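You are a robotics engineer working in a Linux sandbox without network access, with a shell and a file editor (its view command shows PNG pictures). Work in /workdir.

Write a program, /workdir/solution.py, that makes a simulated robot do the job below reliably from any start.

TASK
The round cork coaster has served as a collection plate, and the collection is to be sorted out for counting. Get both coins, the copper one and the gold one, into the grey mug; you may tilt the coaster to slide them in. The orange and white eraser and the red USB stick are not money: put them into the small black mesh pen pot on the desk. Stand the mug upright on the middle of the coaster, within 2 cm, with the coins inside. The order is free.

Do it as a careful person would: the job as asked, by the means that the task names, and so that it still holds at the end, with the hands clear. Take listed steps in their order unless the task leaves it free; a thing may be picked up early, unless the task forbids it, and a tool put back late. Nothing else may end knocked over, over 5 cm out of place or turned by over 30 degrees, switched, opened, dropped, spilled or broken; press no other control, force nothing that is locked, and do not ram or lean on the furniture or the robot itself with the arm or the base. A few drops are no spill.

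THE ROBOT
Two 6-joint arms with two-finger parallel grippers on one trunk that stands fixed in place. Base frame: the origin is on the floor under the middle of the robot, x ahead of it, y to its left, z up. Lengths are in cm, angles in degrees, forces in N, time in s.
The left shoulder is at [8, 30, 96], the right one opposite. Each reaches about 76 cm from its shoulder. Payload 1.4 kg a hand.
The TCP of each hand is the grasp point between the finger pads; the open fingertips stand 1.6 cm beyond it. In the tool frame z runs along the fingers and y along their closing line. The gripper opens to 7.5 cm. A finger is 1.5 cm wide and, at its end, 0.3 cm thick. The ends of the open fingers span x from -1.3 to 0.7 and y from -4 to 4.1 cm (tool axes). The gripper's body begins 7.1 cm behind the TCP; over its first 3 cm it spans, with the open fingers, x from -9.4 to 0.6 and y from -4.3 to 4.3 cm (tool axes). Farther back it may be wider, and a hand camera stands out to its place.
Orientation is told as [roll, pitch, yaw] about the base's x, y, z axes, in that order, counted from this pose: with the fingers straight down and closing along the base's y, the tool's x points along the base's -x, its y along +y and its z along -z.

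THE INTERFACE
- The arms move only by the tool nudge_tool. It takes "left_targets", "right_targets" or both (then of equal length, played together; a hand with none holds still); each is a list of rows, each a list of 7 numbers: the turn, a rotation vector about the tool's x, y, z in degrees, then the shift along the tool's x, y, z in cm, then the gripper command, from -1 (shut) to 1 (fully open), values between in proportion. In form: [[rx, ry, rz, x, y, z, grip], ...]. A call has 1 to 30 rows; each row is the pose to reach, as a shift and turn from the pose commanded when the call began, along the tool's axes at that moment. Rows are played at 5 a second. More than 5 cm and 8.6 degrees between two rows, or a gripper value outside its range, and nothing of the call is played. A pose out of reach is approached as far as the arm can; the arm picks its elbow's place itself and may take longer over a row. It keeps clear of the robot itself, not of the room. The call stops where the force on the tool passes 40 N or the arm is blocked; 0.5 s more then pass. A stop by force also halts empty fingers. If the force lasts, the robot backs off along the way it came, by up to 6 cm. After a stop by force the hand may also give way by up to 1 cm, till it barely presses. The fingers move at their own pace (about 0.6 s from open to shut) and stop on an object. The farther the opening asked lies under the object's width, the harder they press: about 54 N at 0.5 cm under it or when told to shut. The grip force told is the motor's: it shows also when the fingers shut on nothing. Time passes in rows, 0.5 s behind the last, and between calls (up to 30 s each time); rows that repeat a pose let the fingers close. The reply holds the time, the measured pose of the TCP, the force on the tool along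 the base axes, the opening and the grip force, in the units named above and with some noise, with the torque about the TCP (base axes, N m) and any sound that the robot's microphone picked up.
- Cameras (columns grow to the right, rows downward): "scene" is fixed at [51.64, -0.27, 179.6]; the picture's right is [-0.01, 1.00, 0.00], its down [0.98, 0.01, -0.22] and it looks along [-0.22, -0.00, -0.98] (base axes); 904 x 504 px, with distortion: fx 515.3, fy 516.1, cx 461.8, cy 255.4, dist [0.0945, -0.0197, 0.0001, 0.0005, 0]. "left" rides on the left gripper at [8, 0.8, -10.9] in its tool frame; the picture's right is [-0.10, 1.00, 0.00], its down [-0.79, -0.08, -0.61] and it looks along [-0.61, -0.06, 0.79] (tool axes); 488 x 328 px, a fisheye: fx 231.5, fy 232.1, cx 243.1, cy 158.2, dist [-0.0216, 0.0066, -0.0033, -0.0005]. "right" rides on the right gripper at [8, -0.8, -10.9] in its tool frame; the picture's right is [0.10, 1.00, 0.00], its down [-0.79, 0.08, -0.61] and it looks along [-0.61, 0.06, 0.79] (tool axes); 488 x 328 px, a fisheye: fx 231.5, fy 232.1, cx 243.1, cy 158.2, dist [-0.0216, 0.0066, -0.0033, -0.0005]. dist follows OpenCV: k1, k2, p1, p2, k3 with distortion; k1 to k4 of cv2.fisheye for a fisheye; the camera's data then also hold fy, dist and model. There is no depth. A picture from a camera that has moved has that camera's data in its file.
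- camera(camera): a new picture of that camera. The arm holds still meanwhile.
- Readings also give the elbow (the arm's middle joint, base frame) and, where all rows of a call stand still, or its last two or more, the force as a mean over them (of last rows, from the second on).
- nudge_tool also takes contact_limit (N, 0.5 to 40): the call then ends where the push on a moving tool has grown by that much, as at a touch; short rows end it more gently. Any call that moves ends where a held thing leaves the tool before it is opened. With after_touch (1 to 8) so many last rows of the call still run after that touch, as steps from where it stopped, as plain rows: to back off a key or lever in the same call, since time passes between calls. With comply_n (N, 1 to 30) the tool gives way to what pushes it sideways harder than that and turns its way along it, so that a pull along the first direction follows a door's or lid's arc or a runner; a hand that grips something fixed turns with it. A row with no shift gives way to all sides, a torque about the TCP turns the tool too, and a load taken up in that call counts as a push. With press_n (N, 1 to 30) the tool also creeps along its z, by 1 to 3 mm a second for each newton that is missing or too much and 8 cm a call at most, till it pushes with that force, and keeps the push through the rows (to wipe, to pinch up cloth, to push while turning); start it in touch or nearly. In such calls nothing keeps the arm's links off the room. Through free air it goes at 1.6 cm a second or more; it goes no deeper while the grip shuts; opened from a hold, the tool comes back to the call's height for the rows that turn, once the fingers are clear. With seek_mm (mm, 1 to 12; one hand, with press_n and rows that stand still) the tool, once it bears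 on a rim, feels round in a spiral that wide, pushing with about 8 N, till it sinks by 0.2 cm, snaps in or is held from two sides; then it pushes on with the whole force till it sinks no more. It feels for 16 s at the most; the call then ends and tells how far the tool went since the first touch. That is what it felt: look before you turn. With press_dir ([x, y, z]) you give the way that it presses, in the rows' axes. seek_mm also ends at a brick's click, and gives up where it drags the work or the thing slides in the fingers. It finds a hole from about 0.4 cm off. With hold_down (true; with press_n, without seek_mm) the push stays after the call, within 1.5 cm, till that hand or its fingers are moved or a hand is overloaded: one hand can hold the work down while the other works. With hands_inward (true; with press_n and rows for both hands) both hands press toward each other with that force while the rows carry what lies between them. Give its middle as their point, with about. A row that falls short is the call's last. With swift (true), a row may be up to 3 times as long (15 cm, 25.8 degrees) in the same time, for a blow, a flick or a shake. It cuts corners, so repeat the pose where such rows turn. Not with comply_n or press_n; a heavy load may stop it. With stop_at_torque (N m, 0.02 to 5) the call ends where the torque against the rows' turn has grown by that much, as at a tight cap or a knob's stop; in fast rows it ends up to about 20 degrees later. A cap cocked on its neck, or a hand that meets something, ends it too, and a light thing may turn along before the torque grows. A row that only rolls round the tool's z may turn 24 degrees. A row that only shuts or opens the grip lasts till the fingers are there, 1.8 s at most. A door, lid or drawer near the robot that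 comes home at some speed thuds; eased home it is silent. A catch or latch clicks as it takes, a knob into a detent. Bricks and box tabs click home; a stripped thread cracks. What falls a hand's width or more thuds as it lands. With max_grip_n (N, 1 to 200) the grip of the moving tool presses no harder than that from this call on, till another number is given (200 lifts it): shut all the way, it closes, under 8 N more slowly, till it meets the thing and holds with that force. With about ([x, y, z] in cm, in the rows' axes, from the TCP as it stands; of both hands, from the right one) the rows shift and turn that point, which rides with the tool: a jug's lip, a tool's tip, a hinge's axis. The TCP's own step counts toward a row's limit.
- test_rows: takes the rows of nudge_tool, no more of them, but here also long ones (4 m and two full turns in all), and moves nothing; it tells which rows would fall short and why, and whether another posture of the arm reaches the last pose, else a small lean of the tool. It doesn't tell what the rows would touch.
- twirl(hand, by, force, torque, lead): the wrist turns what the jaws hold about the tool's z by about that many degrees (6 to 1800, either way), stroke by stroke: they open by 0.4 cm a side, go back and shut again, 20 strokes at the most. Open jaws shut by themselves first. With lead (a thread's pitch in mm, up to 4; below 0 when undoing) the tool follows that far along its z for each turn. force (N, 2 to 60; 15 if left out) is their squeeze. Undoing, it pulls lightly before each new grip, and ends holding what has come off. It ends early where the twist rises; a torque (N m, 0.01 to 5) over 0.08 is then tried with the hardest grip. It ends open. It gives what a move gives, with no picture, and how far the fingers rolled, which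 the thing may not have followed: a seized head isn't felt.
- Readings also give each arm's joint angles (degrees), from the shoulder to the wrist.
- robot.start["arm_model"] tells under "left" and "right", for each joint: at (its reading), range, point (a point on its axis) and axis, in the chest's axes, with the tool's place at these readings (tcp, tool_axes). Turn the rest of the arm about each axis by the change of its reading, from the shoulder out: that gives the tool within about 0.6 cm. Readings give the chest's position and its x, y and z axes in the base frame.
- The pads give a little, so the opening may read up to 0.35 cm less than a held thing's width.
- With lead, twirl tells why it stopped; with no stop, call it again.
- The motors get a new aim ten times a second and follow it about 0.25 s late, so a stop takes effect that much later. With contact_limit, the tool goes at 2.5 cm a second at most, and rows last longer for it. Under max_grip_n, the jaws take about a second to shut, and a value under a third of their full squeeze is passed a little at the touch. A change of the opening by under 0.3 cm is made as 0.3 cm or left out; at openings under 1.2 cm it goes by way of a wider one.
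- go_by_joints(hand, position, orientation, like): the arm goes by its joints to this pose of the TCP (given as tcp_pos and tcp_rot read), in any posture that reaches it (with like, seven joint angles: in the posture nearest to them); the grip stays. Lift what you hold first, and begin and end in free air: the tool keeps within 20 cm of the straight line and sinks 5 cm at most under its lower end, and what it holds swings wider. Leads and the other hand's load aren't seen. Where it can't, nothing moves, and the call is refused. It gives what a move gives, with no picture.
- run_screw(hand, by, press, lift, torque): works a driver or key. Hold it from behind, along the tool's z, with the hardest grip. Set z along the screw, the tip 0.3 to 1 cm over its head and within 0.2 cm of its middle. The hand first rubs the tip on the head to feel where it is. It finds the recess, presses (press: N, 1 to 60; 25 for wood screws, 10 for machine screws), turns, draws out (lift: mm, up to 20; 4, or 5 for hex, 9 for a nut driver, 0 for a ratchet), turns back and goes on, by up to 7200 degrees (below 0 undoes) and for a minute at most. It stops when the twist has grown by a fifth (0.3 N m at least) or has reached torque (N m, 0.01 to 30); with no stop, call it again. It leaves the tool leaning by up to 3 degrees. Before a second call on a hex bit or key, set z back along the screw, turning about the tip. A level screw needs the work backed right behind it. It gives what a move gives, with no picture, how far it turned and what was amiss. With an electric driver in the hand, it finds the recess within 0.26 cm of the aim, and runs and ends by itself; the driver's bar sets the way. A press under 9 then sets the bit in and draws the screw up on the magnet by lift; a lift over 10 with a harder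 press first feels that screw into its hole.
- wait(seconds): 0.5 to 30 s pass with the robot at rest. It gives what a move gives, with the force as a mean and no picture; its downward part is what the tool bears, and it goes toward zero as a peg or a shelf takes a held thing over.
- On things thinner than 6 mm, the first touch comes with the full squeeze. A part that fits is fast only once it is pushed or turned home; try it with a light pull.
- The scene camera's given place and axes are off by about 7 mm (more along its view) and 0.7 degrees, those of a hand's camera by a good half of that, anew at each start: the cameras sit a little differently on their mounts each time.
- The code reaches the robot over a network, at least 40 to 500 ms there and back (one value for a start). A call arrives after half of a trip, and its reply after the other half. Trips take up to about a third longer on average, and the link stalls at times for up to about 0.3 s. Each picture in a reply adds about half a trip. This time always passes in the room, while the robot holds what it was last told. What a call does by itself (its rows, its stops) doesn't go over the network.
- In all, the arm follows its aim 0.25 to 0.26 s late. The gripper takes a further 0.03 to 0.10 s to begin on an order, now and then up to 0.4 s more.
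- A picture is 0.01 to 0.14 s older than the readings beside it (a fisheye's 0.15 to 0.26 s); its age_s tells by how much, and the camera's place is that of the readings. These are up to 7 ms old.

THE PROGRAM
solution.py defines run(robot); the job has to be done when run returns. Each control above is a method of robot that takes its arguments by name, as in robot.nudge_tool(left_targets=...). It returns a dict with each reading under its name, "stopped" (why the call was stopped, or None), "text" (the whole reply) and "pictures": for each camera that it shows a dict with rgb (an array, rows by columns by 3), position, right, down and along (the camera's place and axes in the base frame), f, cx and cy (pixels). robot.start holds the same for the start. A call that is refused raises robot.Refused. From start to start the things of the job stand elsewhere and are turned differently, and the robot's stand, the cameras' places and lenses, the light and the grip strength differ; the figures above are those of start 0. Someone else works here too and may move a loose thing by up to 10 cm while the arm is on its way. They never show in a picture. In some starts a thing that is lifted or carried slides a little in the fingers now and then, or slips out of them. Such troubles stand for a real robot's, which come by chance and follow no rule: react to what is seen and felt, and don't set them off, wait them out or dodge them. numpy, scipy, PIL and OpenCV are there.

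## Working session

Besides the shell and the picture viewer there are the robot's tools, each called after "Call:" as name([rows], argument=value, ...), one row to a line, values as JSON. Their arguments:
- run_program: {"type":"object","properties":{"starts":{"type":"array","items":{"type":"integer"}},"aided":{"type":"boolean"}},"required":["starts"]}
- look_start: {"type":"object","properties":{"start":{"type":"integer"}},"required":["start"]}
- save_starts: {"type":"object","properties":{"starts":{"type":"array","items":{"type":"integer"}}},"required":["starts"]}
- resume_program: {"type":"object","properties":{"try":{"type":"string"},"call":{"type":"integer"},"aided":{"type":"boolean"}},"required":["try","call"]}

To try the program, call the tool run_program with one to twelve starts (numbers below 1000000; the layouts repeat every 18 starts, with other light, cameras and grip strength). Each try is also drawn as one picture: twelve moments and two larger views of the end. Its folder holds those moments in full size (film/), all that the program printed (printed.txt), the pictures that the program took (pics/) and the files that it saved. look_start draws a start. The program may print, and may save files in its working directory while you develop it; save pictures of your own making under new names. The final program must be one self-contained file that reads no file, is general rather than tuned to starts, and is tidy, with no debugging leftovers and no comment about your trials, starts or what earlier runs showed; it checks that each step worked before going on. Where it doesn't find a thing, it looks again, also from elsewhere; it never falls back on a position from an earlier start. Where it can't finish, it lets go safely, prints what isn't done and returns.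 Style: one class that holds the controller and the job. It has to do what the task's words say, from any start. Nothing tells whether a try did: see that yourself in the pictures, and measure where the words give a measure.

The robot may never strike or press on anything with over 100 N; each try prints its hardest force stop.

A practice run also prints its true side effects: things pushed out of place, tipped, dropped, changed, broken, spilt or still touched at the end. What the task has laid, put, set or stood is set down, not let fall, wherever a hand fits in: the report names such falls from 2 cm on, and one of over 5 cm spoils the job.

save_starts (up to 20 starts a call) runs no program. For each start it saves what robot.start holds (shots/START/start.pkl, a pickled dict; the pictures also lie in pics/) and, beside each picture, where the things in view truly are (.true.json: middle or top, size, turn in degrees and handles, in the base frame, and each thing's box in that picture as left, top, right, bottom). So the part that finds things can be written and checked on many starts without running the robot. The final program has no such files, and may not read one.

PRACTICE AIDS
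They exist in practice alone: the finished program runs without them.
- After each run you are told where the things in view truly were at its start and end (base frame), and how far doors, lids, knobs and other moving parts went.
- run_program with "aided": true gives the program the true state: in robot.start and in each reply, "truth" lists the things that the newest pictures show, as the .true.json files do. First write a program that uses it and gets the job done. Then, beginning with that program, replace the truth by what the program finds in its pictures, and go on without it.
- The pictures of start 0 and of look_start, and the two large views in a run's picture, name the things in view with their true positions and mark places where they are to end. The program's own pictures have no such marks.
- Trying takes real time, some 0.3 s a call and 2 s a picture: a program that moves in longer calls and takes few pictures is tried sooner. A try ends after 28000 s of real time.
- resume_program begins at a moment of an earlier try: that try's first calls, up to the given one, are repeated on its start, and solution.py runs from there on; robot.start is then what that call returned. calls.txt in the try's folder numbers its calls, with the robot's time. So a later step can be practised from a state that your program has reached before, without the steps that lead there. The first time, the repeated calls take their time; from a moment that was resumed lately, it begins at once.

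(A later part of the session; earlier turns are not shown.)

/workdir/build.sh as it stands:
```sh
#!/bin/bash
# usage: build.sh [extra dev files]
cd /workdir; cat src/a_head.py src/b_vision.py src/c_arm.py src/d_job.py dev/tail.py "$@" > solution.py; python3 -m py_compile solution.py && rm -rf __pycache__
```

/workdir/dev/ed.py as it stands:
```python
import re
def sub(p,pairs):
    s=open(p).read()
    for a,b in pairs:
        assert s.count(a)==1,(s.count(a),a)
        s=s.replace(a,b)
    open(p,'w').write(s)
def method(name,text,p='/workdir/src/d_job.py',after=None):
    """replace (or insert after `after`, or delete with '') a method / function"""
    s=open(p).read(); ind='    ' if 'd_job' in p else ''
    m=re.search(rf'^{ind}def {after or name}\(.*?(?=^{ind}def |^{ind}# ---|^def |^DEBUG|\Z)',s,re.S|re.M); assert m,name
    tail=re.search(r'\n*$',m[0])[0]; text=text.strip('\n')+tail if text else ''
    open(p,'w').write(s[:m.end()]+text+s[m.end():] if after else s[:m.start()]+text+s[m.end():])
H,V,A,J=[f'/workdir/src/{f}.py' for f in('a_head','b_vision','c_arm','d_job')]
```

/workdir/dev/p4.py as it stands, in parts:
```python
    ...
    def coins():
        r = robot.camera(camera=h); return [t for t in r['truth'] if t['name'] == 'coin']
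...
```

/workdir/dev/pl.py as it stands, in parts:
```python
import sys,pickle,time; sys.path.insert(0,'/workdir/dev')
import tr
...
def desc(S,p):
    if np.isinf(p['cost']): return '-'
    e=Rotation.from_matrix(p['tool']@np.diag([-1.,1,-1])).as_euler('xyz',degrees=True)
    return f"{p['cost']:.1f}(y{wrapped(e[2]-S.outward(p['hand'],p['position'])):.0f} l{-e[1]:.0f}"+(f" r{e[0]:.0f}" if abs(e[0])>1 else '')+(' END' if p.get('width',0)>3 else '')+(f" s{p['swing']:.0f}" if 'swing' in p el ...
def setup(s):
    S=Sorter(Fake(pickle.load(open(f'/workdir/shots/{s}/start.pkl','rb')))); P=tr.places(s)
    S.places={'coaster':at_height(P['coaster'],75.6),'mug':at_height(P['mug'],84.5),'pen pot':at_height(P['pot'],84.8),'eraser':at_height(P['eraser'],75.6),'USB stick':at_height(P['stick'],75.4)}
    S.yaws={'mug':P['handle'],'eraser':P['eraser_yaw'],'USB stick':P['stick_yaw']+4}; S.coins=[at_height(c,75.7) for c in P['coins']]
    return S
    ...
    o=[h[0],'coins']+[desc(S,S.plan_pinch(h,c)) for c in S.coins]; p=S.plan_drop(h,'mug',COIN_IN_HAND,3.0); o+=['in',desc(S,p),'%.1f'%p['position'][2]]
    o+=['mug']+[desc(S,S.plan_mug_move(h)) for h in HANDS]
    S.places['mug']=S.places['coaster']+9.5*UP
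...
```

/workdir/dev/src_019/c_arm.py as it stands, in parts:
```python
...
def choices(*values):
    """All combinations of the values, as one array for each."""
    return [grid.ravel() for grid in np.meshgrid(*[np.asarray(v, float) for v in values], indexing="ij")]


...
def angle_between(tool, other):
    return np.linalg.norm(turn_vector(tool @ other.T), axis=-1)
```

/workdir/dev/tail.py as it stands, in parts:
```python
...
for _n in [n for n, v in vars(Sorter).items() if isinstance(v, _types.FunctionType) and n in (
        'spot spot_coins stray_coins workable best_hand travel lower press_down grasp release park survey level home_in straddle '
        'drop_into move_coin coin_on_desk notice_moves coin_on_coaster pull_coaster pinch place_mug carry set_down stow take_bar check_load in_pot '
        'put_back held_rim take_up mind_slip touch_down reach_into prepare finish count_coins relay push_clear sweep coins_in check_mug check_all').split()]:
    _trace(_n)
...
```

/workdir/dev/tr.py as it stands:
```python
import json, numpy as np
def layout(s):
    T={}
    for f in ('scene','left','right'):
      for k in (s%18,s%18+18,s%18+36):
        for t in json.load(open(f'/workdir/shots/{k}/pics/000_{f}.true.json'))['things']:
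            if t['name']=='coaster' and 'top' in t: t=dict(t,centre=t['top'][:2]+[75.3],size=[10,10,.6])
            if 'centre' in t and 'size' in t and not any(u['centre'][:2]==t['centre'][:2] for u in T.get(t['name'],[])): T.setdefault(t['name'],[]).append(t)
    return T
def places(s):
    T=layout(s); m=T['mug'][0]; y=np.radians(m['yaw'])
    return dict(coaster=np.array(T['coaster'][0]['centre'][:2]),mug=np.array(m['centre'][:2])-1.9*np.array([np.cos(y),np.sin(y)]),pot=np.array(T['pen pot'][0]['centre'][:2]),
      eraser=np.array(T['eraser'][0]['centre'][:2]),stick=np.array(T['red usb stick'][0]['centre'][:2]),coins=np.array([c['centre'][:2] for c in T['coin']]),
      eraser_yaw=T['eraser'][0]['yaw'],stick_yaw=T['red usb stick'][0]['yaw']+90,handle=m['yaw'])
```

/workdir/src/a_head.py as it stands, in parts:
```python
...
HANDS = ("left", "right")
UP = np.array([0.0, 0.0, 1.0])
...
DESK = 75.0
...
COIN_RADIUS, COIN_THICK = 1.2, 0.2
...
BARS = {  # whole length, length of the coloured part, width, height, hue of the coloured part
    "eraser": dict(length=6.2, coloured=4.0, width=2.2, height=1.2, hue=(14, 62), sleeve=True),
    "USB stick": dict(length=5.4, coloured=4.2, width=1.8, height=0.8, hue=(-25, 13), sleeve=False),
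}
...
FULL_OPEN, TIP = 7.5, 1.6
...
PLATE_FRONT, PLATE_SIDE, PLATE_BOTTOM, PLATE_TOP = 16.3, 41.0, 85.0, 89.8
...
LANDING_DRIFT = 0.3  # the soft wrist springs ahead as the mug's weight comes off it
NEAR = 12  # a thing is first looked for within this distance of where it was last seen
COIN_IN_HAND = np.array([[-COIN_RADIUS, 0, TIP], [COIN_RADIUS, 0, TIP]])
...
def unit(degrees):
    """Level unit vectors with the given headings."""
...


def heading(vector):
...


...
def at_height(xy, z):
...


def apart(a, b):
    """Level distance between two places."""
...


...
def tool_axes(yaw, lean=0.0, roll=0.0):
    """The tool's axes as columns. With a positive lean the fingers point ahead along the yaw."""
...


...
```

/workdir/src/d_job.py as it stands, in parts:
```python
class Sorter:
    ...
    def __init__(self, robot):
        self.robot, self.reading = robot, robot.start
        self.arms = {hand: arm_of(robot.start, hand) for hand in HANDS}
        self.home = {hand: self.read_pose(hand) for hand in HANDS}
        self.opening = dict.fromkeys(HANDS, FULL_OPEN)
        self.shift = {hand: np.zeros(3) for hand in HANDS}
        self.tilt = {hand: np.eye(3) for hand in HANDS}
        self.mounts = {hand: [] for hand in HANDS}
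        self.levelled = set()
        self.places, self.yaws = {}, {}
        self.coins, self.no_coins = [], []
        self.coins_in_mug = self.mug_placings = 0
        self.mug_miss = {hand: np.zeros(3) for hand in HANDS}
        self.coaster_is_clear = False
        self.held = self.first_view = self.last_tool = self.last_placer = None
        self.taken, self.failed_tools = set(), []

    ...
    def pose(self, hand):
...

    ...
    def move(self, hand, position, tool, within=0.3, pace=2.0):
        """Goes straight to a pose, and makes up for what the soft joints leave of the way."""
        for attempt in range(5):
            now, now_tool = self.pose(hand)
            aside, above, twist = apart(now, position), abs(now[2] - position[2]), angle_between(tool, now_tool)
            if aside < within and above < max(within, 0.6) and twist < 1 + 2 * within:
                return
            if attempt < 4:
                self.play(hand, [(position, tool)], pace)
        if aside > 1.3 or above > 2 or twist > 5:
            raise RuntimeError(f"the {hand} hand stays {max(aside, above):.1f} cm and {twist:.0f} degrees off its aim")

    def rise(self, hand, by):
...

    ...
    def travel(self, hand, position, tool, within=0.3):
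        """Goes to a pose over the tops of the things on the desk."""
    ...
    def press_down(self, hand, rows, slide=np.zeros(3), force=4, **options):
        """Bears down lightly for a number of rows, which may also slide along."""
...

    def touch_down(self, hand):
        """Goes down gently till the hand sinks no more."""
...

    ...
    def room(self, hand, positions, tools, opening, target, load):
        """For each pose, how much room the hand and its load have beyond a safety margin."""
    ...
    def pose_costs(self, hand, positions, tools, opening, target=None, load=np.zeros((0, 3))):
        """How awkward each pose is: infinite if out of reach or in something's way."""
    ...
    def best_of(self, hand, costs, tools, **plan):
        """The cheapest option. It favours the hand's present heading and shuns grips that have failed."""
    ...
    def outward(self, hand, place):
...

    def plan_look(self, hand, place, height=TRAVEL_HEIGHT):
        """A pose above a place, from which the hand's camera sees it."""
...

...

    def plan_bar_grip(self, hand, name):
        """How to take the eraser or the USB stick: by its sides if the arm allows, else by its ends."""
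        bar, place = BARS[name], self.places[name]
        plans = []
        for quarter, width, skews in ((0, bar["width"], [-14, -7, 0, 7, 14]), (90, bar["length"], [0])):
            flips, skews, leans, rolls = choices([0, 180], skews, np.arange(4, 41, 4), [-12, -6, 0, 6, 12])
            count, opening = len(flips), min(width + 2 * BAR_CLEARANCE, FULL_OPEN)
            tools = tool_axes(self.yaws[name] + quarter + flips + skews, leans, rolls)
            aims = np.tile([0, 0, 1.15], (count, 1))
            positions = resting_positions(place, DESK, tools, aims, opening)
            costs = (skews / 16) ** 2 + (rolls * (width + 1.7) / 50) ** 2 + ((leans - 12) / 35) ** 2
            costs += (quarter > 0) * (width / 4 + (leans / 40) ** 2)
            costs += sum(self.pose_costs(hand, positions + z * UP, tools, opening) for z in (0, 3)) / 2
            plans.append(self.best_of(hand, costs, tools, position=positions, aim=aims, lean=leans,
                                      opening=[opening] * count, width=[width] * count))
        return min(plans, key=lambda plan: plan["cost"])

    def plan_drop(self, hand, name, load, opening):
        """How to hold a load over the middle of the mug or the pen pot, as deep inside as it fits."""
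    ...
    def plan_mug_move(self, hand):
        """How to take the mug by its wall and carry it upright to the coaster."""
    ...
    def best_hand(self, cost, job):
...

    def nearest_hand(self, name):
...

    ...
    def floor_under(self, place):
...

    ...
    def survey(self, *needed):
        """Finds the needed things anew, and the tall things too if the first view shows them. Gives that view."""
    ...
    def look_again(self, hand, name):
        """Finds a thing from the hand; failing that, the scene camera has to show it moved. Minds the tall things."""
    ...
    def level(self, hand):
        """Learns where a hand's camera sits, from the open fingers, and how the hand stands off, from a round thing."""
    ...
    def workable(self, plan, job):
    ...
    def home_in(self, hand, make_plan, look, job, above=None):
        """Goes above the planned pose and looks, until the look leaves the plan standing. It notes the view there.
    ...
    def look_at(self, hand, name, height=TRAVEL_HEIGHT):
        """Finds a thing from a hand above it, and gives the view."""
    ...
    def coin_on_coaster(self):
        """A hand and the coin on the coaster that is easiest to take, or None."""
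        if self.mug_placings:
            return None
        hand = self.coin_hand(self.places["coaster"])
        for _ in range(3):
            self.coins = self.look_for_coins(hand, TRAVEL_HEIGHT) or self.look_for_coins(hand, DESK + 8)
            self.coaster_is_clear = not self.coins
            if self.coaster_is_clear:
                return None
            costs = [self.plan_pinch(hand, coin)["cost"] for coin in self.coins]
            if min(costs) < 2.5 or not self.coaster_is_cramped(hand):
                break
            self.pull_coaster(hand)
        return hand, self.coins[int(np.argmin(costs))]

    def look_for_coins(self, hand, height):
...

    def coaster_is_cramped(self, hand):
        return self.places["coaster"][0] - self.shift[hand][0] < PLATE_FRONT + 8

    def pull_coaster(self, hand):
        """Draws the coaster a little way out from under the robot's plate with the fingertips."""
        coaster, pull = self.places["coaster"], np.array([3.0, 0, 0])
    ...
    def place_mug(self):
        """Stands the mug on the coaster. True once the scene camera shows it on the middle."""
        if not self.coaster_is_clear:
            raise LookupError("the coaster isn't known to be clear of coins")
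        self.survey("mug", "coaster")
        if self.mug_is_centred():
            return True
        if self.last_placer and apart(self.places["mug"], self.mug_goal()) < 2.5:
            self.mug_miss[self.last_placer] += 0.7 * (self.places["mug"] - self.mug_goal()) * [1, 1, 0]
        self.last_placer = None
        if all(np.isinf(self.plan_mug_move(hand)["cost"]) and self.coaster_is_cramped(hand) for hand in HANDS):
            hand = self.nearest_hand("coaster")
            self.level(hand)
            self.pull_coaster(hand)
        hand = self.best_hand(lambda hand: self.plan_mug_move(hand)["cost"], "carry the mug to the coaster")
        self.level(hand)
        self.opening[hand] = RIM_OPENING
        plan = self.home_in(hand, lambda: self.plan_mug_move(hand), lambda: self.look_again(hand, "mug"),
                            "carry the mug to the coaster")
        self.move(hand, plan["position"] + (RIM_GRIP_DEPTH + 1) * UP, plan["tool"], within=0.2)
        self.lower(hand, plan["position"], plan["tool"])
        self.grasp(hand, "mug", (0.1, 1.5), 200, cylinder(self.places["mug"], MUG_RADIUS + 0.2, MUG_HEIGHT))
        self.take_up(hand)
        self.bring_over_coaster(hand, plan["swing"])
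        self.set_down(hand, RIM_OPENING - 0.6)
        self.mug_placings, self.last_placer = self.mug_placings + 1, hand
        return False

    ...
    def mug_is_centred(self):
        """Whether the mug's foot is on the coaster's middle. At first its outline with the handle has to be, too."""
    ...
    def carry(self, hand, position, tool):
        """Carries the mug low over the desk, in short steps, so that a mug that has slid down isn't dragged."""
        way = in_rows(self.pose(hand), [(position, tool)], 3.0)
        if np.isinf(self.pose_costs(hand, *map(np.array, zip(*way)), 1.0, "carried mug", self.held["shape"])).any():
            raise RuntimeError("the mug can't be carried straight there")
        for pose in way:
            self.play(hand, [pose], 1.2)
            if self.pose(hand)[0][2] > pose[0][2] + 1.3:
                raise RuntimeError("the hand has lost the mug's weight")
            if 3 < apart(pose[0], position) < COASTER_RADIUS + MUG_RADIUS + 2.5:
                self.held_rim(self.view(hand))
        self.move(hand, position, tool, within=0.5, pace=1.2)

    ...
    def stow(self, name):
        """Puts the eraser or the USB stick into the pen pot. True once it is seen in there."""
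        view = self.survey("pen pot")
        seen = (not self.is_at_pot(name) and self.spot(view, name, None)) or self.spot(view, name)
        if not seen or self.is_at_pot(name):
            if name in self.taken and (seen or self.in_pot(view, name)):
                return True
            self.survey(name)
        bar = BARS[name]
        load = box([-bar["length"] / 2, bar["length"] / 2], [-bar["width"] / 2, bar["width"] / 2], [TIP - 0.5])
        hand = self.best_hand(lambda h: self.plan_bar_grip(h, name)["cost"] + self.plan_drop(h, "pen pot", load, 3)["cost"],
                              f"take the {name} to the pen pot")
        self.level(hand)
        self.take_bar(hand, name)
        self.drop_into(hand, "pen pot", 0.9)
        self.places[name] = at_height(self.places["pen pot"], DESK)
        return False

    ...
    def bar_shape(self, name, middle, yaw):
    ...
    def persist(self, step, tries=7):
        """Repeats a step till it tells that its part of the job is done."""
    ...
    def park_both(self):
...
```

```bash
cd /workdir && cp -r src dev/src_021 && cat > /tmp/e.py <<'EOF'
import sys; sys.path.insert(0,'/workdir/dev')
from ed import *
method('plan_drag','''
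    def plan_drag(self, hand, spots, pull):
        """How to set the shut fingertips on one of the spots, the first if it suits, and draw them along."""
        picks, yaws, leans, rolls = choices(range(len(spots)), self.outward(hand, spots[0]) + np.arange(-140, 141, 20),
                                            np.arange(-30, 46, 15), [-24, 0, 24])
        tools = tool_axes(yaws, leans, rolls)
        positions = spots[picks.astype(int)] - tools @ [0, 0, TIP]
        costs = 0.1 * picks + (leans / 40) ** 2 + (rolls / 30) ** 2
        costs += sum(self.pose_costs(hand, positions + shift, tools, 0) for shift in (0, pull, 6 * UP))
        return self.best_of(hand, costs, tools, position=positions, opening=0 * picks)
''',after='plan_mug_move')
method('drag','''
    def drag(self, hand, plan, pull):
        """Sets the fingertips on a flat thing and draws it along, till the soft arm has truly come that far."""
        self.opening[hand] = plan["opening"]
        self.travel(hand, plan["position"] + 1.6 * UP, plan["tool"], within=0.25)
        self.touch_down(hand)
        end = self.pose(hand)[0] + pull
        for _ in range(3):
            rest = (end - self.pose(hand)[0]) * [1, 1, 0]
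            if np.linalg.norm(rest) > 0.8:
                self.press_down(hand, rows=int(6 + 2 * np.linalg.norm(rest)), slide=rest)
        self.rise(hand, 3)
''',after='straddle')
method('coaster_is_cramped','''
    def coaster_is_cramped(self, hand):
        """Whether the coaster lies close under the robot's plate, and may still be drawn out a little."""
        return self.places["coaster"][0] - self.shift[hand][0] < PLATE_FRONT + 8 and self.coaster_drift[0] < 2.2
''')
method('pull_coaster','''
    def pull_coaster(self, pull):
        before = self.places["coaster"]
        spots = before + 3.6 * unit(heading(pull) + np.array([0, -30, 30, -60, 60, -90, 90]))
        spots = np.array([spot for spot in spots if all(apart(spot, coin) > COIN_RADIUS + 1.2 for coin in self.coins)])
        hand = self.best_hand(lambda hand: self.plan_drag(hand, spots, pull)["cost"], "pull the coaster clear")
        self.level(hand)
        self.drag(hand, self.workable(self.plan_drag(hand, spots, pull), "pull the coaster clear"), pull)
        self.survey("coaster")
        self.coaster_drift += self.places["coaster"] - before

    def ready_coaster(self):
        """Draws the coaster back if a slipping mug has knocked it away, and out if the mug has no room on it."""
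        self.coins = []
        for _ in range(3):
            drift = np.linalg.norm(self.coaster_drift)
            if drift > 4.4 and self.floor_under(self.places["mug"]) == DESK:
                self.pull_coaster(-self.coaster_drift * (1 - 2.2 / drift))
            elif all(self.coaster_is_cramped(hand) and np.isinf(self.plan_mug_move(hand)["cost"]) for hand in HANDS):
                self.pull_coaster(OUT_OF_THE_CORNER)
            else:
                return
''')
method('free_bar','''
    def free_bar(self, hand, name):
        """Draws a bar that lies too far away or too near the pen pot to a place where the hand can take it."""
        def make_plan():
            top = at_height(self.places[name], DESK + BARS[name]["height"])
            return self.plan_drag(hand, top + np.outer([0, -1.2], unit(self.yaws[name])), pull)

        pulls = 5.5 * unit(np.arange(0, 360, 45))
        pull = min(pulls, key=lambda pull: self.plan_bar_grip(hand, name, pull)["cost"])
        self.level(hand)
        self.look_at(hand, name)
        self.taken.add(name)
        self.drag(hand, self.home_in(hand, make_plan, lambda: self.look_again(hand, name), f"free the {name}", above=3), pull)
''',after='is_at_pot')
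sub(J,[('''                break
            self.pull_coaster(hand)
''','''                break
            self.pull_coaster(OUT_OF_THE_CORNER)
'''),
('''        self.survey("mug", "coaster")
        if self.mug_is_centred():
''','''        before = self.places["coaster"]
        self.survey("mug", "coaster")
        if "mug" in self.taken:
            self.coaster_drift += self.places["coaster"] - before
        if self.mug_is_centred():
'''),
('''        if all(np.isinf(self.plan_mug_move(hand)["cost"]) and self.coaster_is_cramped(hand) for hand in HANDS):
            hand = self.nearest_hand("coaster")
            self.level(hand)
            self.pull_coaster(hand)
''','''        self.ready_coaster()
'''),
('''        self.coaster_is_clear = False
''','''        self.coaster_is_clear, self.coaster_drift = False, np.zeros(3)
'''),
('''    def plan_bar_grip(self, hand, name):''','''    def plan_bar_grip(self, hand, name, pull=0):'''),
('''        bar, place = BARS[name], self.places[name]
        plans''','''        bar, place = BARS[name], self.places[name] + pull
        plans'''),
('''        hand = self.best_hand(lambda h: self.plan_bar_grip(h, name)["cost"] + self.plan_drop(h, "pen pot", load, 3)["cost"],
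                              f"take the {name} to the pen pot")
        self.level(hand)
''','''        drops = {hand: self.plan_drop(hand, "pen pot", load, 3)["cost"] for hand in HANDS}
        costs = {hand: self.plan_bar_grip(hand, name)["cost"] + drops[hand] for hand in HANDS}
        if np.isinf(min(costs.values())):
            self.free_bar(self.best_hand(drops.get, "reach into the pen pot"), name)
            return False
        hand = min(costs, key=costs.get)
        self.level(hand)
'''),
])
sub(H,[('''NEAR = 12''','''OUT_OF_THE_CORNER = np.array([2.0, 0, 0])
NEAR = 12''')])
sub('/workdir/dev/tail.py',[("'put_back held_rim","'put_back drag free_bar held_rim")])
EOF
python3 /tmp/e.py; ./build.sh; cat > /tmp/t.py <<'EOF'
import sys; sys.path.insert(0,'/workdir/dev')
from pl import *
def drag(S,h,spots,pull): return desc(S,S.plan_drag(h,spots,pull))
t0=time.time()
for s,c in ((3,(16.7,3.8)),(3,(15,2)),(14,(21.8,10.8)),(14,(16,13)),(9,(24,-7)),(9,(19,0)),(0,(19.2,28.3)),(0,(17,24)),(5,(20,14)),(11,(18,28))):
    S=setup(s); home=S.places['coaster']; S.places['coaster']=at_height(c,75.6); d=S.places['coaster']-home
    pull=-d*(1-2.2/np.linalg.norm(d)) if np.linalg.norm(d)>1 else OUT_OF_THE_CORNER
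    if np.linalg.norm(d)>1: S.places['mug']=at_height(home-d/np.linalg.norm(d)*9,84.5)
    spots=S.places['coaster']+3.6*unit(heading(pull)+np.array([0,-30,30,-60,60,-90,90]))
    print(s,c,pull.round(1),[drag(S,h,spots,pull) for h in HANDS])
print(time.time()-t0)
for s,n,c,y in ((4,'USB stick',(53,-5.8),56),(0,'eraser',(64.4,-15.2),None),(4,'eraser',(67.5,-2.8),None),(10,'eraser',(65.6,1.2),None),(17,'eraser',(69,-4.4),None)):
    S=setup(s); S.places['mug']=S.places['coaster']+9.5*UP; S.places[n]=at_height(c,75.5); S.yaws[n]=y or S.yaws[n]; h='right'
    pulls=5.5*unit(np.arange(0,360,45)); cs=[S.plan_bar_grip(h,n,p)['cost'] for p in pulls]; pull=pulls[np.argmin(cs)]
    print(s,n,np.round(cs,1),desc(S,S.plan_look(h,S.places[n])),drag(S,h,at_height(c,DESK+BARS[n]['height'])+np.outer([0,-1.2],unit(S.yaws[n])),pull))
print(time.time()-t0)
EOF
python3 /tmp/t.py
```

```text
3 (16.7, 3.8) [ 5.2 -1.3 -0. ] ['2.1(y136 l-30 r24)', '-']
3 (15, 2) [ 6.8 -0.  -0. ] ['-', '-']
14 (21.8, 10.8) [2. 0. 0.] ['0.2(y39 l-15)', '0.5(y0 l15)']
14 (16, 13) [ 3.7 -1.4 -0. ] ['1.6(y133 l-15 r24)', '-']
9 (24, -7) [2. 0. 0.] ['0.3(y100 l-0)', '0.2(y-40 l-0)']
9 (19, 0) [ 3.7 -5.2 -0. ] ['1.0(y119 l-30)', '1.2(y-0 l-0)']
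0 (19.2, 28.3) [ 4.9 -6.  -0. ] ['0.8(y73 l-15)', '-']
0 (17, 24) [ 6.5 -2.6 -0. ] ['1.6(y111 l-15 r24)', '-']
5 (20, 14) [ 5.4 -2.8 -0. ] ['0.9(y113 l-15)', '2.6(y16 l15)']
11 (18, 28) [ 4.7 -3.  -0. ] ['1.1(y70 l-30)', '-']
12.227704048156738
4 USB stick [inf 4.6 1.  0.6 0.5 2.  inf inf] 0.7(y-21 l20) 2.0(y-21 l30 r-24)
0 eraser [inf 3.2 1.7 1.3 inf inf inf inf] 1.2(y-22 l30) 3.7(y100 l-15 r-24)
4 eraser [inf inf inf 3.4 2.8 inf inf inf] 1.8(y-23 l40) -
10 eraser [inf inf inf 5.9 3.4 2.8 5.3 inf] 1.8(y-23 l40) 6.8(y0 l45)
17 eraser [inf inf inf 6.1 3.2 2.9 inf inf] 1.9(y-23 l45) 7.1(y-1 l45)
18.50999355316162
```

```bash
cd /workdir && cat > dev/dragtest.py <<'EOF'

def DEV_MAIN(S):
    S.persist(S.prepare, 2); S.persist(S.move_coin)
    home = S.places['coaster']; pull = (home - S.places['mug']) * [1, 1, 0]; pull *= 6.5 / np.linalg.norm(pull)
    try:
        spots = home + 3.6 * unit(heading(pull) + 180 + np.array([0, -30, 30, -60, 60]))
        hand = S.best_hand(lambda h: S.plan_drag(h, spots, pull)['cost'], 'push'); S.level(hand)
        S.drag(hand, S.plan_drag(hand, spots, pull), pull)
    except RuntimeError as e: print(e)
    S.taken.add('mug')
    print(S.persist(S.place_mug), 'drift', S.coaster_drift.round(1))
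    for name in BARS:
        S.survey(name); before = S.places[name]
        S.persist(lambda: S.free_bar('right', name) or True)
        S.survey(name); print(name, (S.places[name] - before).round(1))
        print(S.persist(lambda: S.stow(name)))
    S.park_both()
EOF
./build.sh dev/dragtest.py
```

```text
(no output)
```

Call:
run_program(starts=[75,72,68])

```text
start 75: the program ran to its end; ended at 565 s after 448 calls; force stops 0; side effects: none; picture: runs/022_start75/film.png
truly, at the start (base frame, cm): coin middle [25.4, 3.6, 75.7], turned -144.0 degrees; mug middle [41.2, -4.3, 79.7], turned -45.0 degrees; coin middle [22.1, 1.2, 75.7], turned -144.0 degrees; eraser middle [50.6, -7.1, 75.6], turned -142.0 degrees; pen pot middle [61.9, -24.1, 79.9], turned 95.0 degrees; red usb stick middle [45.9, -22.6, 75.4], turned 143.0 degrees; coaster top [24.0, 2.0, 75.6], turned -144.0 degrees; buckle watch strap middle [39.2, 20.6, 75.2], turned to 0.9 degrees (shut -20.0, open 75.0); blue phone middle [29.5, 30.2, 75.4], turned 56.0 degrees; phone charging disc middle [56.0, 35.5, 88.1], turned to -0.0 degrees (shut 0.0, open 73.0); smart watch middle [43.1, 17.0, 75.5], turned 47.0 degrees; charging stand middle [58.9, 34.6, 81.7], turned -34.0 degrees; long watch strap middle [47.9, 12.5, 75.2], turned to 0.8 degrees (shut -20.0, open 75.0); pen middle [44.8, 9.4, 75.5], turned -43.0 degrees; control key middle [57.0, 14.9, 77.6], slid to -0.0 (shut 0.0, open 0.4); caps lock key middle [60.1, 17.2, 77.7], slid to -0.0 (shut 0.0, open 0.4)
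truly, at the end (base frame, cm): coin middle [21.3, 0.8, 76.4], turned -163.0 degrees; mug middle [22.1, -0.3, 80.3], turned -65.0 degrees; coin middle [21.7, 0.7, 76.6], turned -160.0 degrees; eraser middle [62.0, -23.9, 76.0], turned -104.0 degrees; pen pot middle [61.8, -24.1, 79.9], turned 95.0 degrees; red usb stick middle [61.9, -23.5, 77.0], turned 167.0 degrees; coaster top [21.8, 1.3, 75.6], turned -139.0 degrees; phone charging disc middle [56.0, 35.5, 88.1], turned to -0.0 degrees (shut 0.0, open 73.0); buckle watch strap middle [39.2, 20.6, 75.2], turned to 0.9 degrees (shut -20.0, open 75.0); blue phone middle [29.5, 30.2, 75.4], turned 56.0 degrees; smart watch middle [43.1, 17.0, 75.5], turned 47.0 degrees; charging stand middle [58.9, 34.6, 81.7], turned -34.0 degrees; long watch strap middle [47.9, 12.5, 75.2], turned to 0.8 degrees (shut -20.0, open 75.0); pen middle [44.8, 9.4, 75.5], turned -43.0 degrees; control key middle [57.0, 14.9, 77.6], slid to -0.0 (shut 0.0, open 0.4); caps lock key middle [60.1, 17.2, 77.7], slid to -0.0 (shut 0.0, open 0.4)
truly, parts that move: buckle watch strap turns from -20 (shut) to 75 (open) degrees: 0.9 at the start, 0.9 to 0.9 on the way, 0.9 at the end; phone charging disc turns from 0 (shut) to 73 (open) degrees: -0 at the start, -0 to -0 on the way, -0 at the end; long watch strap turns from -20 (shut) to 75 (open) degrees: 0.8 at the start, 0.8 to 0.8 on the way, 0.8 at the end; control key slides from 0 (shut) to 4 (open) mm: -0 at the start, -0 to -0 on the way, -0 at the end; caps lock key slides from 0 (shut) to 4 (open) mm: -0 at the start, -0 to -0 on the way, -0 at the end; earbud case lid turns from 0 (shut) to 105 (open) degrees: -0 at the start, -0 to -0 on the way, -0 at the end; system key slides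 from 0 (shut) to 4 (open) mm: -0 at the start, -0 to -0 on the way, -0 at the end; alt key slides from 0 (shut) to 4 (open) mm: -0 at the start, -0 to -0 on the way, -0 at the end
Setback: the mug can't be carried straight there.
Setback: the mug can't be carried straight there.
True drift [-2.4 -0.6  0. ]
eraser [-9.6 -2.6  0. ]
True
USB stick [-0.2  0.4  0. ]
True
calls 448, clock 565, cpu 34

start 72: the program ran to its end; ended at 480 s after 319 calls; force stops 0; side effects: none; picture: runs/022_start72/film.png
truly, at the start (base frame, cm): coin middle [26.4, 18.8, 75.7], turned 102.0 degrees; mug middle [39.4, -7.4, 79.7], turned -45.0 degrees; coin middle [25.5, 22.7, 75.7], turned 102.0 degrees; eraser middle [58.2, -8.7, 75.6], turned -150.0 degrees; pen pot middle [58.1, -23.3, 79.9], turned -119.0 degrees; red usb stick middle [45.9, -15.6, 75.4], turned 143.0 degrees; coaster top [25.5, 20.6, 75.6], turned 102.0 degrees; buckle watch strap middle [39.2, 27.7, 75.2], turned to 0.9 degrees (shut -20.0, open 75.0); smart watch middle [43.1, 24.0, 75.5], turned 47.0 degrees; blue phone middle [29.5, 37.3, 75.4], turned 56.0 degrees; long watch strap middle [47.9, 19.6, 75.2], turned to 0.8 degrees (shut -20.0, open 75.0); pen middle [44.8, 16.5, 75.5], turned -43.0 degrees; phone charging disc middle [56.0, 42.6, 88.1], turned to -0.0 degrees (shut 0.0, open 73.0); coaster middle [25.5, 20.6, 75.3], turned 102.0 degrees; control key middle [57.0, 22.0, 77.6], slid to -0.0 (shut 0.0, open 0.4); shift key middle [59.1, 22.6, 77.6], slid to -0.0 (shut 0.0, open 0.4)
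truly, at the end (base frame, cm): mug middle [24.6, 21.7, 80.3], turned -69.0 degrees; coin middle [24.1, 23.6, 76.6], turned 80.0 degrees; eraser middle [58.2, -23.6, 76.0], turned -174.0 degrees; pen pot middle [58.6, -23.4, 79.9], turned -122.0 degrees; red usb stick middle [57.8, -21.6, 76.5], turned -84.0 degrees; buckle watch strap middle [39.2, 27.7, 75.2], turned to 0.9 degrees (shut -20.0, open 75.0); smart watch middle [43.1, 24.0, 75.5], turned 47.0 degrees; blue phone middle [29.5, 37.3, 75.4], turned 56.0 degrees; long watch strap middle [47.9, 19.6, 75.2], turned to 0.8 degrees (shut -20.0, open 75.0); pen middle [44.8, 16.5, 75.5], turned -43.0 degrees; coaster middle [24.6, 22.7, 75.3], turned 102.0 degrees; control key middle [57.0, 22.0, 77.6], slid to -0.0 (shut 0.0, open 0.4); shift key middle [59.1, 22.6, 77.6], slid to -0.0 (shut 0.0, open 0.4); caps lock key middle [60.1, 24.2, 77.7], slid to -0.0 (shut 0.0, open 0.4); system key middle [58.6, 20.2, 77.6], slid to -0.0 (shut 0.0, open 0.4); tab key middle [61.4, 25.7, 77.8], slid to -0.0 (shut 0.0, open 0.4)
truly, parts that move: buckle watch strap turns from -20 (shut) to 75 (open) degrees: 0.9 at the start, 0.9 to 0.9 on the way, 0.9 at the end; long watch strap turns from -20 (shut) to 75 (open) degrees: 0.8 at the start, 0.8 to 0.8 on the way, 0.8 at the end; phone charging disc turns from 0 (shut) to 73 (open) degrees: -0 at the start, -0 to -0 on the way, -0 at the end; control key slides from 0 (shut) to 4 (open) mm: -0 at the start, -0 to -0 on the way, -0 at the end; shift key slides from 0 (shut) to 4 (open) mm: -0 at the start, -0 to -0 on the way, -0 at the end; system key slides from 0 (shut) to 4 (open) mm: -0 at the start, -0 to -0 on the way, -0 at the end; earbud case lid turns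 from 0 (shut) to 105 (open) degrees: -0 at the start, -0 to -0 on the way, -0 at the end; alt key slides from 0 (shut) to 4 (open) mm: -0 at the start, -0 to -0 on the way, -0 at the end
True drift [-0.8  2.2  0. ]
Setback: the right hand doesn't see the eraser.
eraser [-6.6 -0.3  0. ]
True
USB stick [-0.2  0.3  0. ]
True
calls 319, clock 479, cpu 21

start 68: the program ran to its end; ended at 584 s after 412 calls; force stops 0; side effects: none; picture: runs/022_start68/film.png
truly, at the start (base frame, cm): coin middle [23.5, 12.1, 75.7], turned -155.0 degrees; mug middle [40.4, -3.5, 79.7], turned -45.0 degrees; coin middle [19.8, 10.4, 75.7], turned -155.0 degrees; eraser middle [54.8, 1.9, 75.6], turned -55.0 degrees; pen pot middle [63.2, -25.6, 79.9], turned 110.0 degrees; red usb stick middle [49.4, -19.1, 75.4], turned 143.0 degrees; coaster top [21.8, 10.8, 75.6], turned -155.0 degrees; buckle watch strap middle [42.8, 24.1, 75.2], turned to 0.9 degrees (shut -20.0, open 75.0); blue phone middle [33.0, 33.7, 75.4], turned 56.0 degrees; smart watch middle [46.7, 20.5, 75.5], turned 47.0 degrees; phone charging disc middle [59.5, 39.0, 88.1], turned to -0.0 degrees (shut 0.0, open 73.0); long watch strap middle [51.4, 16.1, 75.2], turned to 0.8 degrees (shut -20.0, open 75.0); pen middle [48.3, 12.9, 75.5], turned -43.0 degrees; control key middle [60.5, 18.5, 77.6], slid to -0.0 (shut 0.0, open 0.4); charging stand middle [62.4, 38.2, 81.7], turned -34.0 degrees; shift key middle [62.6, 19.1, 77.6], slid to -0.0 (shut 0.0, open 0.4)
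truly, at the end (base frame, cm): coin middle [23.5, 13.5, 76.4], turned -151.0 degrees; mug middle [23.8, 11.7, 80.3], turned -59.0 degrees; coin middle [23.7, 14.2, 76.6], turned -174.0 degrees; eraser middle [63.5, -25.0, 76.5], turned 0.0 degrees; pen pot middle [63.3, -25.6, 79.9], turned 110.0 degrees; red usb stick middle [63.0, -27.1, 75.8], turned -83.0 degrees; coaster top [23.0, 12.9, 75.6], turned -152.0 degrees; buckle watch strap middle [42.8, 24.1, 75.2], turned to 0.9 degrees (shut -20.0, open 75.0); blue phone middle [33.0, 33.7, 75.4], turned 56.0 degrees; smart watch middle [46.7, 20.5, 75.5], turned 47.0 degrees; phone charging disc middle [59.5, 39.0, 88.1], turned to -0.0 degrees (shut 0.0, open 73.0); long watch strap middle [51.4, 16.1, 75.2], turned to 0.8 degrees (shut -20.0, open 75.0); pen middle [48.3, 12.9, 75.5], turned -43.0 degrees; control key middle [60.5, 18.5, 77.6], slid to -0.0 (shut 0.0, open 0.4); charging stand middle [62.4, 38.2, 81.7], turned -34.0 degrees; shift key middle [62.6, 19.1, 77.6], slid to -0.0 (shut 0.0, open 0.4)
truly, parts that move: buckle watch strap turns from -20 (shut) to 75 (open) degrees: 0.9 at the start, 0.9 to 0.9 on the way, 0.9 at the end; phone charging disc turns from 0 (shut) to 73 (open) degrees: -0 at the start, -0 to -0 on the way, -0 at the end; long watch strap turns from -20 (shut) to 75 (open) degrees: 0.8 at the start, 0.8 to 0.8 on the way, 0.8 at the end; control key slides from 0 (shut) to 4 (open) mm: -0 at the start, -0 to -0 on the way, -0 at the end; shift key slides from 0 (shut) to 4 (open) mm: -0 at the start, -0 to -0 on the way, -0 at the end; earbud case lid turns from 0 (shut) to 105 (open) degrees: -0 at the start, -0 to -0 on the way, -0 at the end; system key slides from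 0 (shut) to 4 (open) mm: -0 at the start, -0 to -0 on the way, -0 at the end; caps lock key slides from 0 (shut) to 4 (open) mm: -0 at the start, -0 to -0 on the way, -0 at the end
Setback: the left arm has no way to carry the mug to the coaster.
True drift [1.6 2.  0. ]
eraser [-4.3 -4.8  0. ]
True
USB stick [-0.3  0.2  0. ]
True
calls 412, clock 584, cpu 35
```

```bash
cd /workdir && for s in 75 72; do n=$(grep "free_bar right USB" runs/022_start$s/log.txt | head -1| sed 's/^\[ *\([0-9]*\).*/\1/'); ./lg 022_start$s $((n+12)) $((n+28)) -m | grep -v "travel\|notice\|survey\|home_in\|best_hand" | cut -c1-125 | awk '/drag right/{f=1} f' | head -14; done;  n=$(grep "free_bar right eraser" runs/022_start75/log.txt | head -1| sed 's/^\[ *\([0-9]*\).*/\1/'); ./lg 022_start75 $((n+12)) $((n+28)) -m | grep -v "travel\|notice\|survey\|home_in\|best_hand" | cut -c1-125 | awk '/drag right/{f=1} f' | head -12; ./lg 022_start75 90 300 | grep -B4 -A2 '!!!' | cut -c1-140;  ./lg 022_start72 90 300 | grep -B4 -A4 '!!!' | cut -c1-140
```

```text
393 drag right {[46.3,-23.4,77.3] right cost=0.14 y9/l15/r-0} [-3.9,3.9,0.0]
394 . r 1r  -> [45.9,-22.7,78.0] [-1.9,-13.9,9.7] w=0.0 F=[-4.5,-0.3,1.8]
395 . r 1r  -> [46.1,-22.6,78.2] [-1.9,-14.1,9.8] w=0.0 F=[-3.7,-1.0,1.0]
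396 . r 9r {'press_n': 4} -> [46.4,-22.6,77.1] [-1.9,-14.6,9.7] w=0.0 F=[-2.0,-0.8,6.4]
397 . r 4r {'press_n': 5} -> [46.4,-22.5,77.1] [-1.9,-14.6,9.8] w=0.0 F=[-1.9,-0.5,7.6]
398 . r 16r {'press_n': 4} -> [45.9,-21.4,77.0] [-8.7,-20.5,10.0] w=0.0 F=[5.4,-4.0,6.8]
399 . r 14r {'press_n': 4} -> [42.9,-18.2,76.2] [-8.3,-21.9,9.7] w=0.0 F=[6.6,-5.1,4.3]
400 . r 3r  -> [38.9,-16.8,76.7] [-2.8,-13.2,10.1] w=0.0 F=[1.2,0.1,-2.9]
401 . r 5r  -> [42.3,-17.6,79.3] [-7.6,-21.2,9.4] w=0.0 F=[0.4,-0.2,-1.1]
402 . r 11r  -> [39.8,-29.9,90.2] [-0.2,-1.1,-0.3] w=0.0 F=[0.4,-0.2,0.7]
403 . r 1r  -> [39.6,-30.2,88.9] [-0.3,0.5,0.2] w=0.0 F=[0.7,0.6,2.8]
404 stow USB stick
405 take_bar right USB stick
405 workable {[44.7,-23.2,90.0] right cost=0.28 y10/l10/r-0} look at the USB stick =>
268 drag right {[46.2,-14.5,77.3] right cost=0.15 y1/l15/r0} [-3.9,3.9,0.0]
269 . r 1r  -> [46.0,-14.9,79.0] [1.5,-14.4,0.5] w=0.0 F=[-5.5,-1.7,1.7]
270 . r 9r {'press_n': 4} -> [46.1,-14.8,77.5] [1.5,-14.5,0.5] w=0.0 F=[-1.2,-1.0,5.7]
271 . r 4r {'press_n': 5} -> [46.1,-14.8,77.5] [1.5,-14.5,0.5] w=0.0 F=[-1.8,-0.4,6.2]
272 . r 17r {'press_n': 4} -> [43.3,-11.7,76.7] [-0.2,-16.6,0.9] w=0.0 F=[2.1,-2.0,6.5]
273 . r 8r {'press_n': 4} -> [43.2,-11.6,76.7] [-1.2,-17.9,0.5] w=0.0 F=[5.1,-2.4,6.7]
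274 . r 8r {'press_n': 4} -> [43.1,-11.4,76.7] [-2.3,-19.7,0.1] w=0.0 F=[5.7,-3.5,7.7]
275 . r 3r  -> [40.4,-10.4,77.4] [0.4,-13.7,1.0] w=0.0 F=[4.1,1.6,-3.5]
276 . r 4r  -> [42.5,-11.0,79.4] [-1.5,-19.1,-0.2] w=0.0 F=[3.5,2.5,-1.1]
277 . r 13r  -> [40.4,-30.4,90.2] [-0.2,-1.4,0.2] w=0.0 F=[-1.9,0.6,-0.3]
278 . r 1r  -> [39.9,-30.1,88.9] [-0.3,-0.8,0.3] w=0.0 F=[1.2,-0.7,2.0]
279 stow USB stick
280 take_bar right USB stick
280 workable {[44.8,-14.2,90.0] right cost=0.37 y1/l10/r0} look at the USB stick =>
304 drag right {[46.5,-5.4,77.7] right cost=0.29 y11/l15/r-0} [-3.9,-3.9,0.0]
305 . r 1r  -> [45.9,-5.1,79.2] [-0.9,-13.8,11.1] w=0.0 F=[-0.5,-0.4,3.1]
306 . r 9r {'press_n': 4} -> [46.0,-5.0,77.6] [-0.8,-14.1,11.0] w=0.0 F=[-1.0,0.4,4.7]
307 . r 4r {'press_n': 5} -> [46.0,-5.0,77.6] [-0.8,-14.2,11.0] w=0.0 F=[0.1,0.5,6.6]
308 . r 17r {'press_n': 4} -> [45.4,-6.0,77.2] [3.9,-22.3,9.6] w=0.0 F=[4.0,4.0,7.1]
309 . r 14r {'press_n': 4} -> [42.7,-8.9,77.2] [4.0,-23.5,9.4] w=0.0 F=[3.7,3.6,6.7]
142 <right> mug: [40.4,-4.0,84.5] 310.00 sh[0.2,-0.1,-0.2] [(mug,1.0),(share,0.89,[0.0,-0.2,-0.1])]
146 grasp right mug (0.10,1.50) 200 <(72,3)>
147 take_up right
152 carry right [20.3,5.8,86.1] y7/l15/r0
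152 !!! RuntimeError("the mug can't be carried straight there")
152 set_down right 3
159 place_mug
167 <right> mug: [40.6,-3.6,84.5] 310.00 sh[0.2,-0.1,-0.2] [(mug,1.0),(share,0.91,[0.1,0.1,-0.1])]
172 grasp right mug (0.10,1.50) 200 <(72,3)>
173 take_up right
178 carry right [20.3,5.7,85.6] y7/l15/r0
178 !!! RuntimeError("the mug can't be carried straight there")
178 set_down right 3
184 place_mug
168 <scene> eraser: [58.4,-8.0,75.6] 212.00 [(0.25,[58.4,-8.0])]
168 free_bar right eraser
171 <right> eraser: [58.4,-8.0,75.6] 212.00 sh[-0.1,0.3,-0.4] [(0.81,[59.1,-8.1])]
181 <right> eraser: NO  [(1.51,[58.8,-8.4])]
182 !!! RuntimeError("the right hand doesn't see the eraser")
182 free_bar right eraser
186 <right> eraser: [58.4,-8.0,75.6] 209.00 sh[-0.1,0.4,-0.4] [(0.37,[58.4,-8.1])]
197 <right> eraser: [58.4,-8.0,75.6] 208.00 sh[0.2,0.7,-0.4] [(0.43,[58.2,-8.3])]
198 drag right {[57.7,-8.3,77.6] right cost=1.76 y23/l30/r0} [-5.5,0.0,0.0]
```

```bash
cd /workdir && cat > /tmp/e.py <<'EOF'
import sys; sys.path.insert(0,'/workdir/dev')
from ed import *
method('drag','''
    def drag(self, plan, pull):
        """Sets the shut fingertips down and draws them along, with a second go for what the soft arm holds back."""
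        hand = plan["hand"]
        self.opening[hand] = 0.0
        self.travel(hand, plan["position"] + 1.6 * UP, plan["tool"], within=0.25)
        self.press_down(hand, rows=12, force=3)
        end = self.pose(hand)[0] + pull
        for share in (1, 0.7):
            rest = share * (end - self.pose(hand)[0]) * [1, 1, 0]
            self.press_down(hand, rows=int(5 + 2 * np.linalg.norm(rest)), slide=rest, force=2)
        self.rise(hand, 3)
''')
method('free_bar','''
    def free_bar(self, hand, name):
        """Draws a bar that lies too far away or too near the pen pot to a place where the hand can take it."""
        def make_plan(way):
            place = self.places[name]
            extent = ((self.bar_shape(name, place, self.yaws[name]) - place) @ way).max()
            behind, top = at_height(place - (extent + 1.2) * way, DESK), at_height(place, DESK + BARS[name]["height"])
            return self.plan_drag(hand, np.array([behind, top]), [0, 2], 5.5 * way)

        self.level(hand)
        self.look_at(hand, name)
        way = min(unit(np.arange(0, 360, 45)),
                  key=lambda way: make_plan(way)["cost"] + self.plan_bar_grip(hand, name, 5 * way)["cost"])
        self.taken.add(name)
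        self.drag(self.workable(make_plan(way), f"free the {name}"), 5.5 * way)
''')
method('plan_drag','''
    def plan_drag(self, hand, spots, spot_costs, pull):
        """How to set the shut fingertips on one of the spots and draw them along."""
        picks, yaws, leans, rolls = choices(range(len(spots)), self.outward(hand, spots[0]) + np.arange(-140, 141, 20),
                                            np.arange(-30, 46, 15), [-24, 0, 24])
        picks, tools = picks.astype(int), tool_axes(yaws, leans, rolls)
        positions = spots[picks] - tools @ [0, 0, TIP]
        costs = np.take(spot_costs, picks) + (leans / 40) ** 2 + (rolls / 30) ** 2
        costs += sum(self.pose_costs(hand, positions + shift, tools, 0) for shift in (0, pull, 6 * UP))
        return self.best_of(hand, costs, tools, position=positions)
''')
method('pull_coaster','''
    def pull_coaster(self, pull):
        """Draws the coaster along with the fingertips on its leading side, clear of the coins."""
        before, ways = self.places["coaster"], np.arange(-90, 91, 30)
        spots = before + 3.6 * unit(heading(pull) + ways)
        costs = (ways / 120) ** 2 + sum(5 * (np.linalg.norm(spots - coin, axis=1) < COIN_RADIUS + 1.2) for coin in self.coins)
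        hand = self.best_hand(lambda hand: self.plan_drag(hand, spots, costs, pull)["cost"], "pull the coaster")
        self.level(hand)
        self.drag(self.workable(self.plan_drag(hand, spots, costs, pull), "pull the coaster"), pull)
        self.survey("coaster")
        self.coaster_drift += self.places["coaster"] - before
''')
sub(J,[('''        if np.isinf(self.pose_costs(hand, *map(np.array, zip(*way)), 1.0, "carried mug", self.held["shape"])).any():
''','''        if self.room(hand, *map(np.array, zip(*way)), 1.0, "carried mug", self.held["shape"]).min() < -0.35:
'''),
('''            if self.pose(hand)[0][2] > pose[0][2] + 1.3:
                raise RuntimeError("the hand has lost the mug's weight")
''','''            now, now_tool = self.pose(hand)
            if now[2] > pose[0][2] + 1.3 or angle_between(now_tool, pose[1]) > 8:
                raise RuntimeError("the hand doesn't keep to its way with the mug")
''')])
sub('/workdir/dev/dragtest.py',[("S.plan_drag(h, spots, pull)","S.plan_drag(h, spots, [0]*5, pull)"),("S.drag(hand, S.plan_drag(hand, spots, pull), pull)","S.drag(S.plan_drag(hand, spots, [0]*5, pull), pull)")])
EOF
python3 /tmp/e.py; ./build.sh dev/dragtest.py; python3 - <<'EOF'
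# how far does the tool's turn stray from the plan during carries?
import glob,re,numpy as np
W=[]
for f in sorted(glob.glob('/workdir/runs/0[12]*/log.txt')):
    if f<'/workdir/runs/016': continue
    on=False
    for l in open(f):
        m=re.search(r'carry \w+ \[.*\] y(-?\d+)/l(-?\d+)/r(-?\d+)',l)
        if m: on=True; lean,roll=float(m[2]),float(m[3]); continue
        m=re.search(r'\. [lr] \d+r  -> \[.*?\] \[(.*?)\]',l)
        if on and m: r=eval(m[1]); W.append((np.hypot(r[0]-roll,-r[1]-lean),f[14:25]))
        if 'set_down' in l or '!!!' in l: on=False
print(sorted(W)[-8:])
EOF
```

```text
[(np.float64(8.409518416651455), '020_start65'), (np.float64(8.438009243891598), '017_start11'), (np.float64(8.4504437753292), '018_start11'), (np.float64(8.4581321815162), '020_start65'), (np.float64(8.509406559801922), '018_start11'), (np.float64(8.544588931013593), '017_start11'), (np.float64(8.764131445842194), '017_start11'), (np.float64(10.870602559196062), '017_start11')]
```

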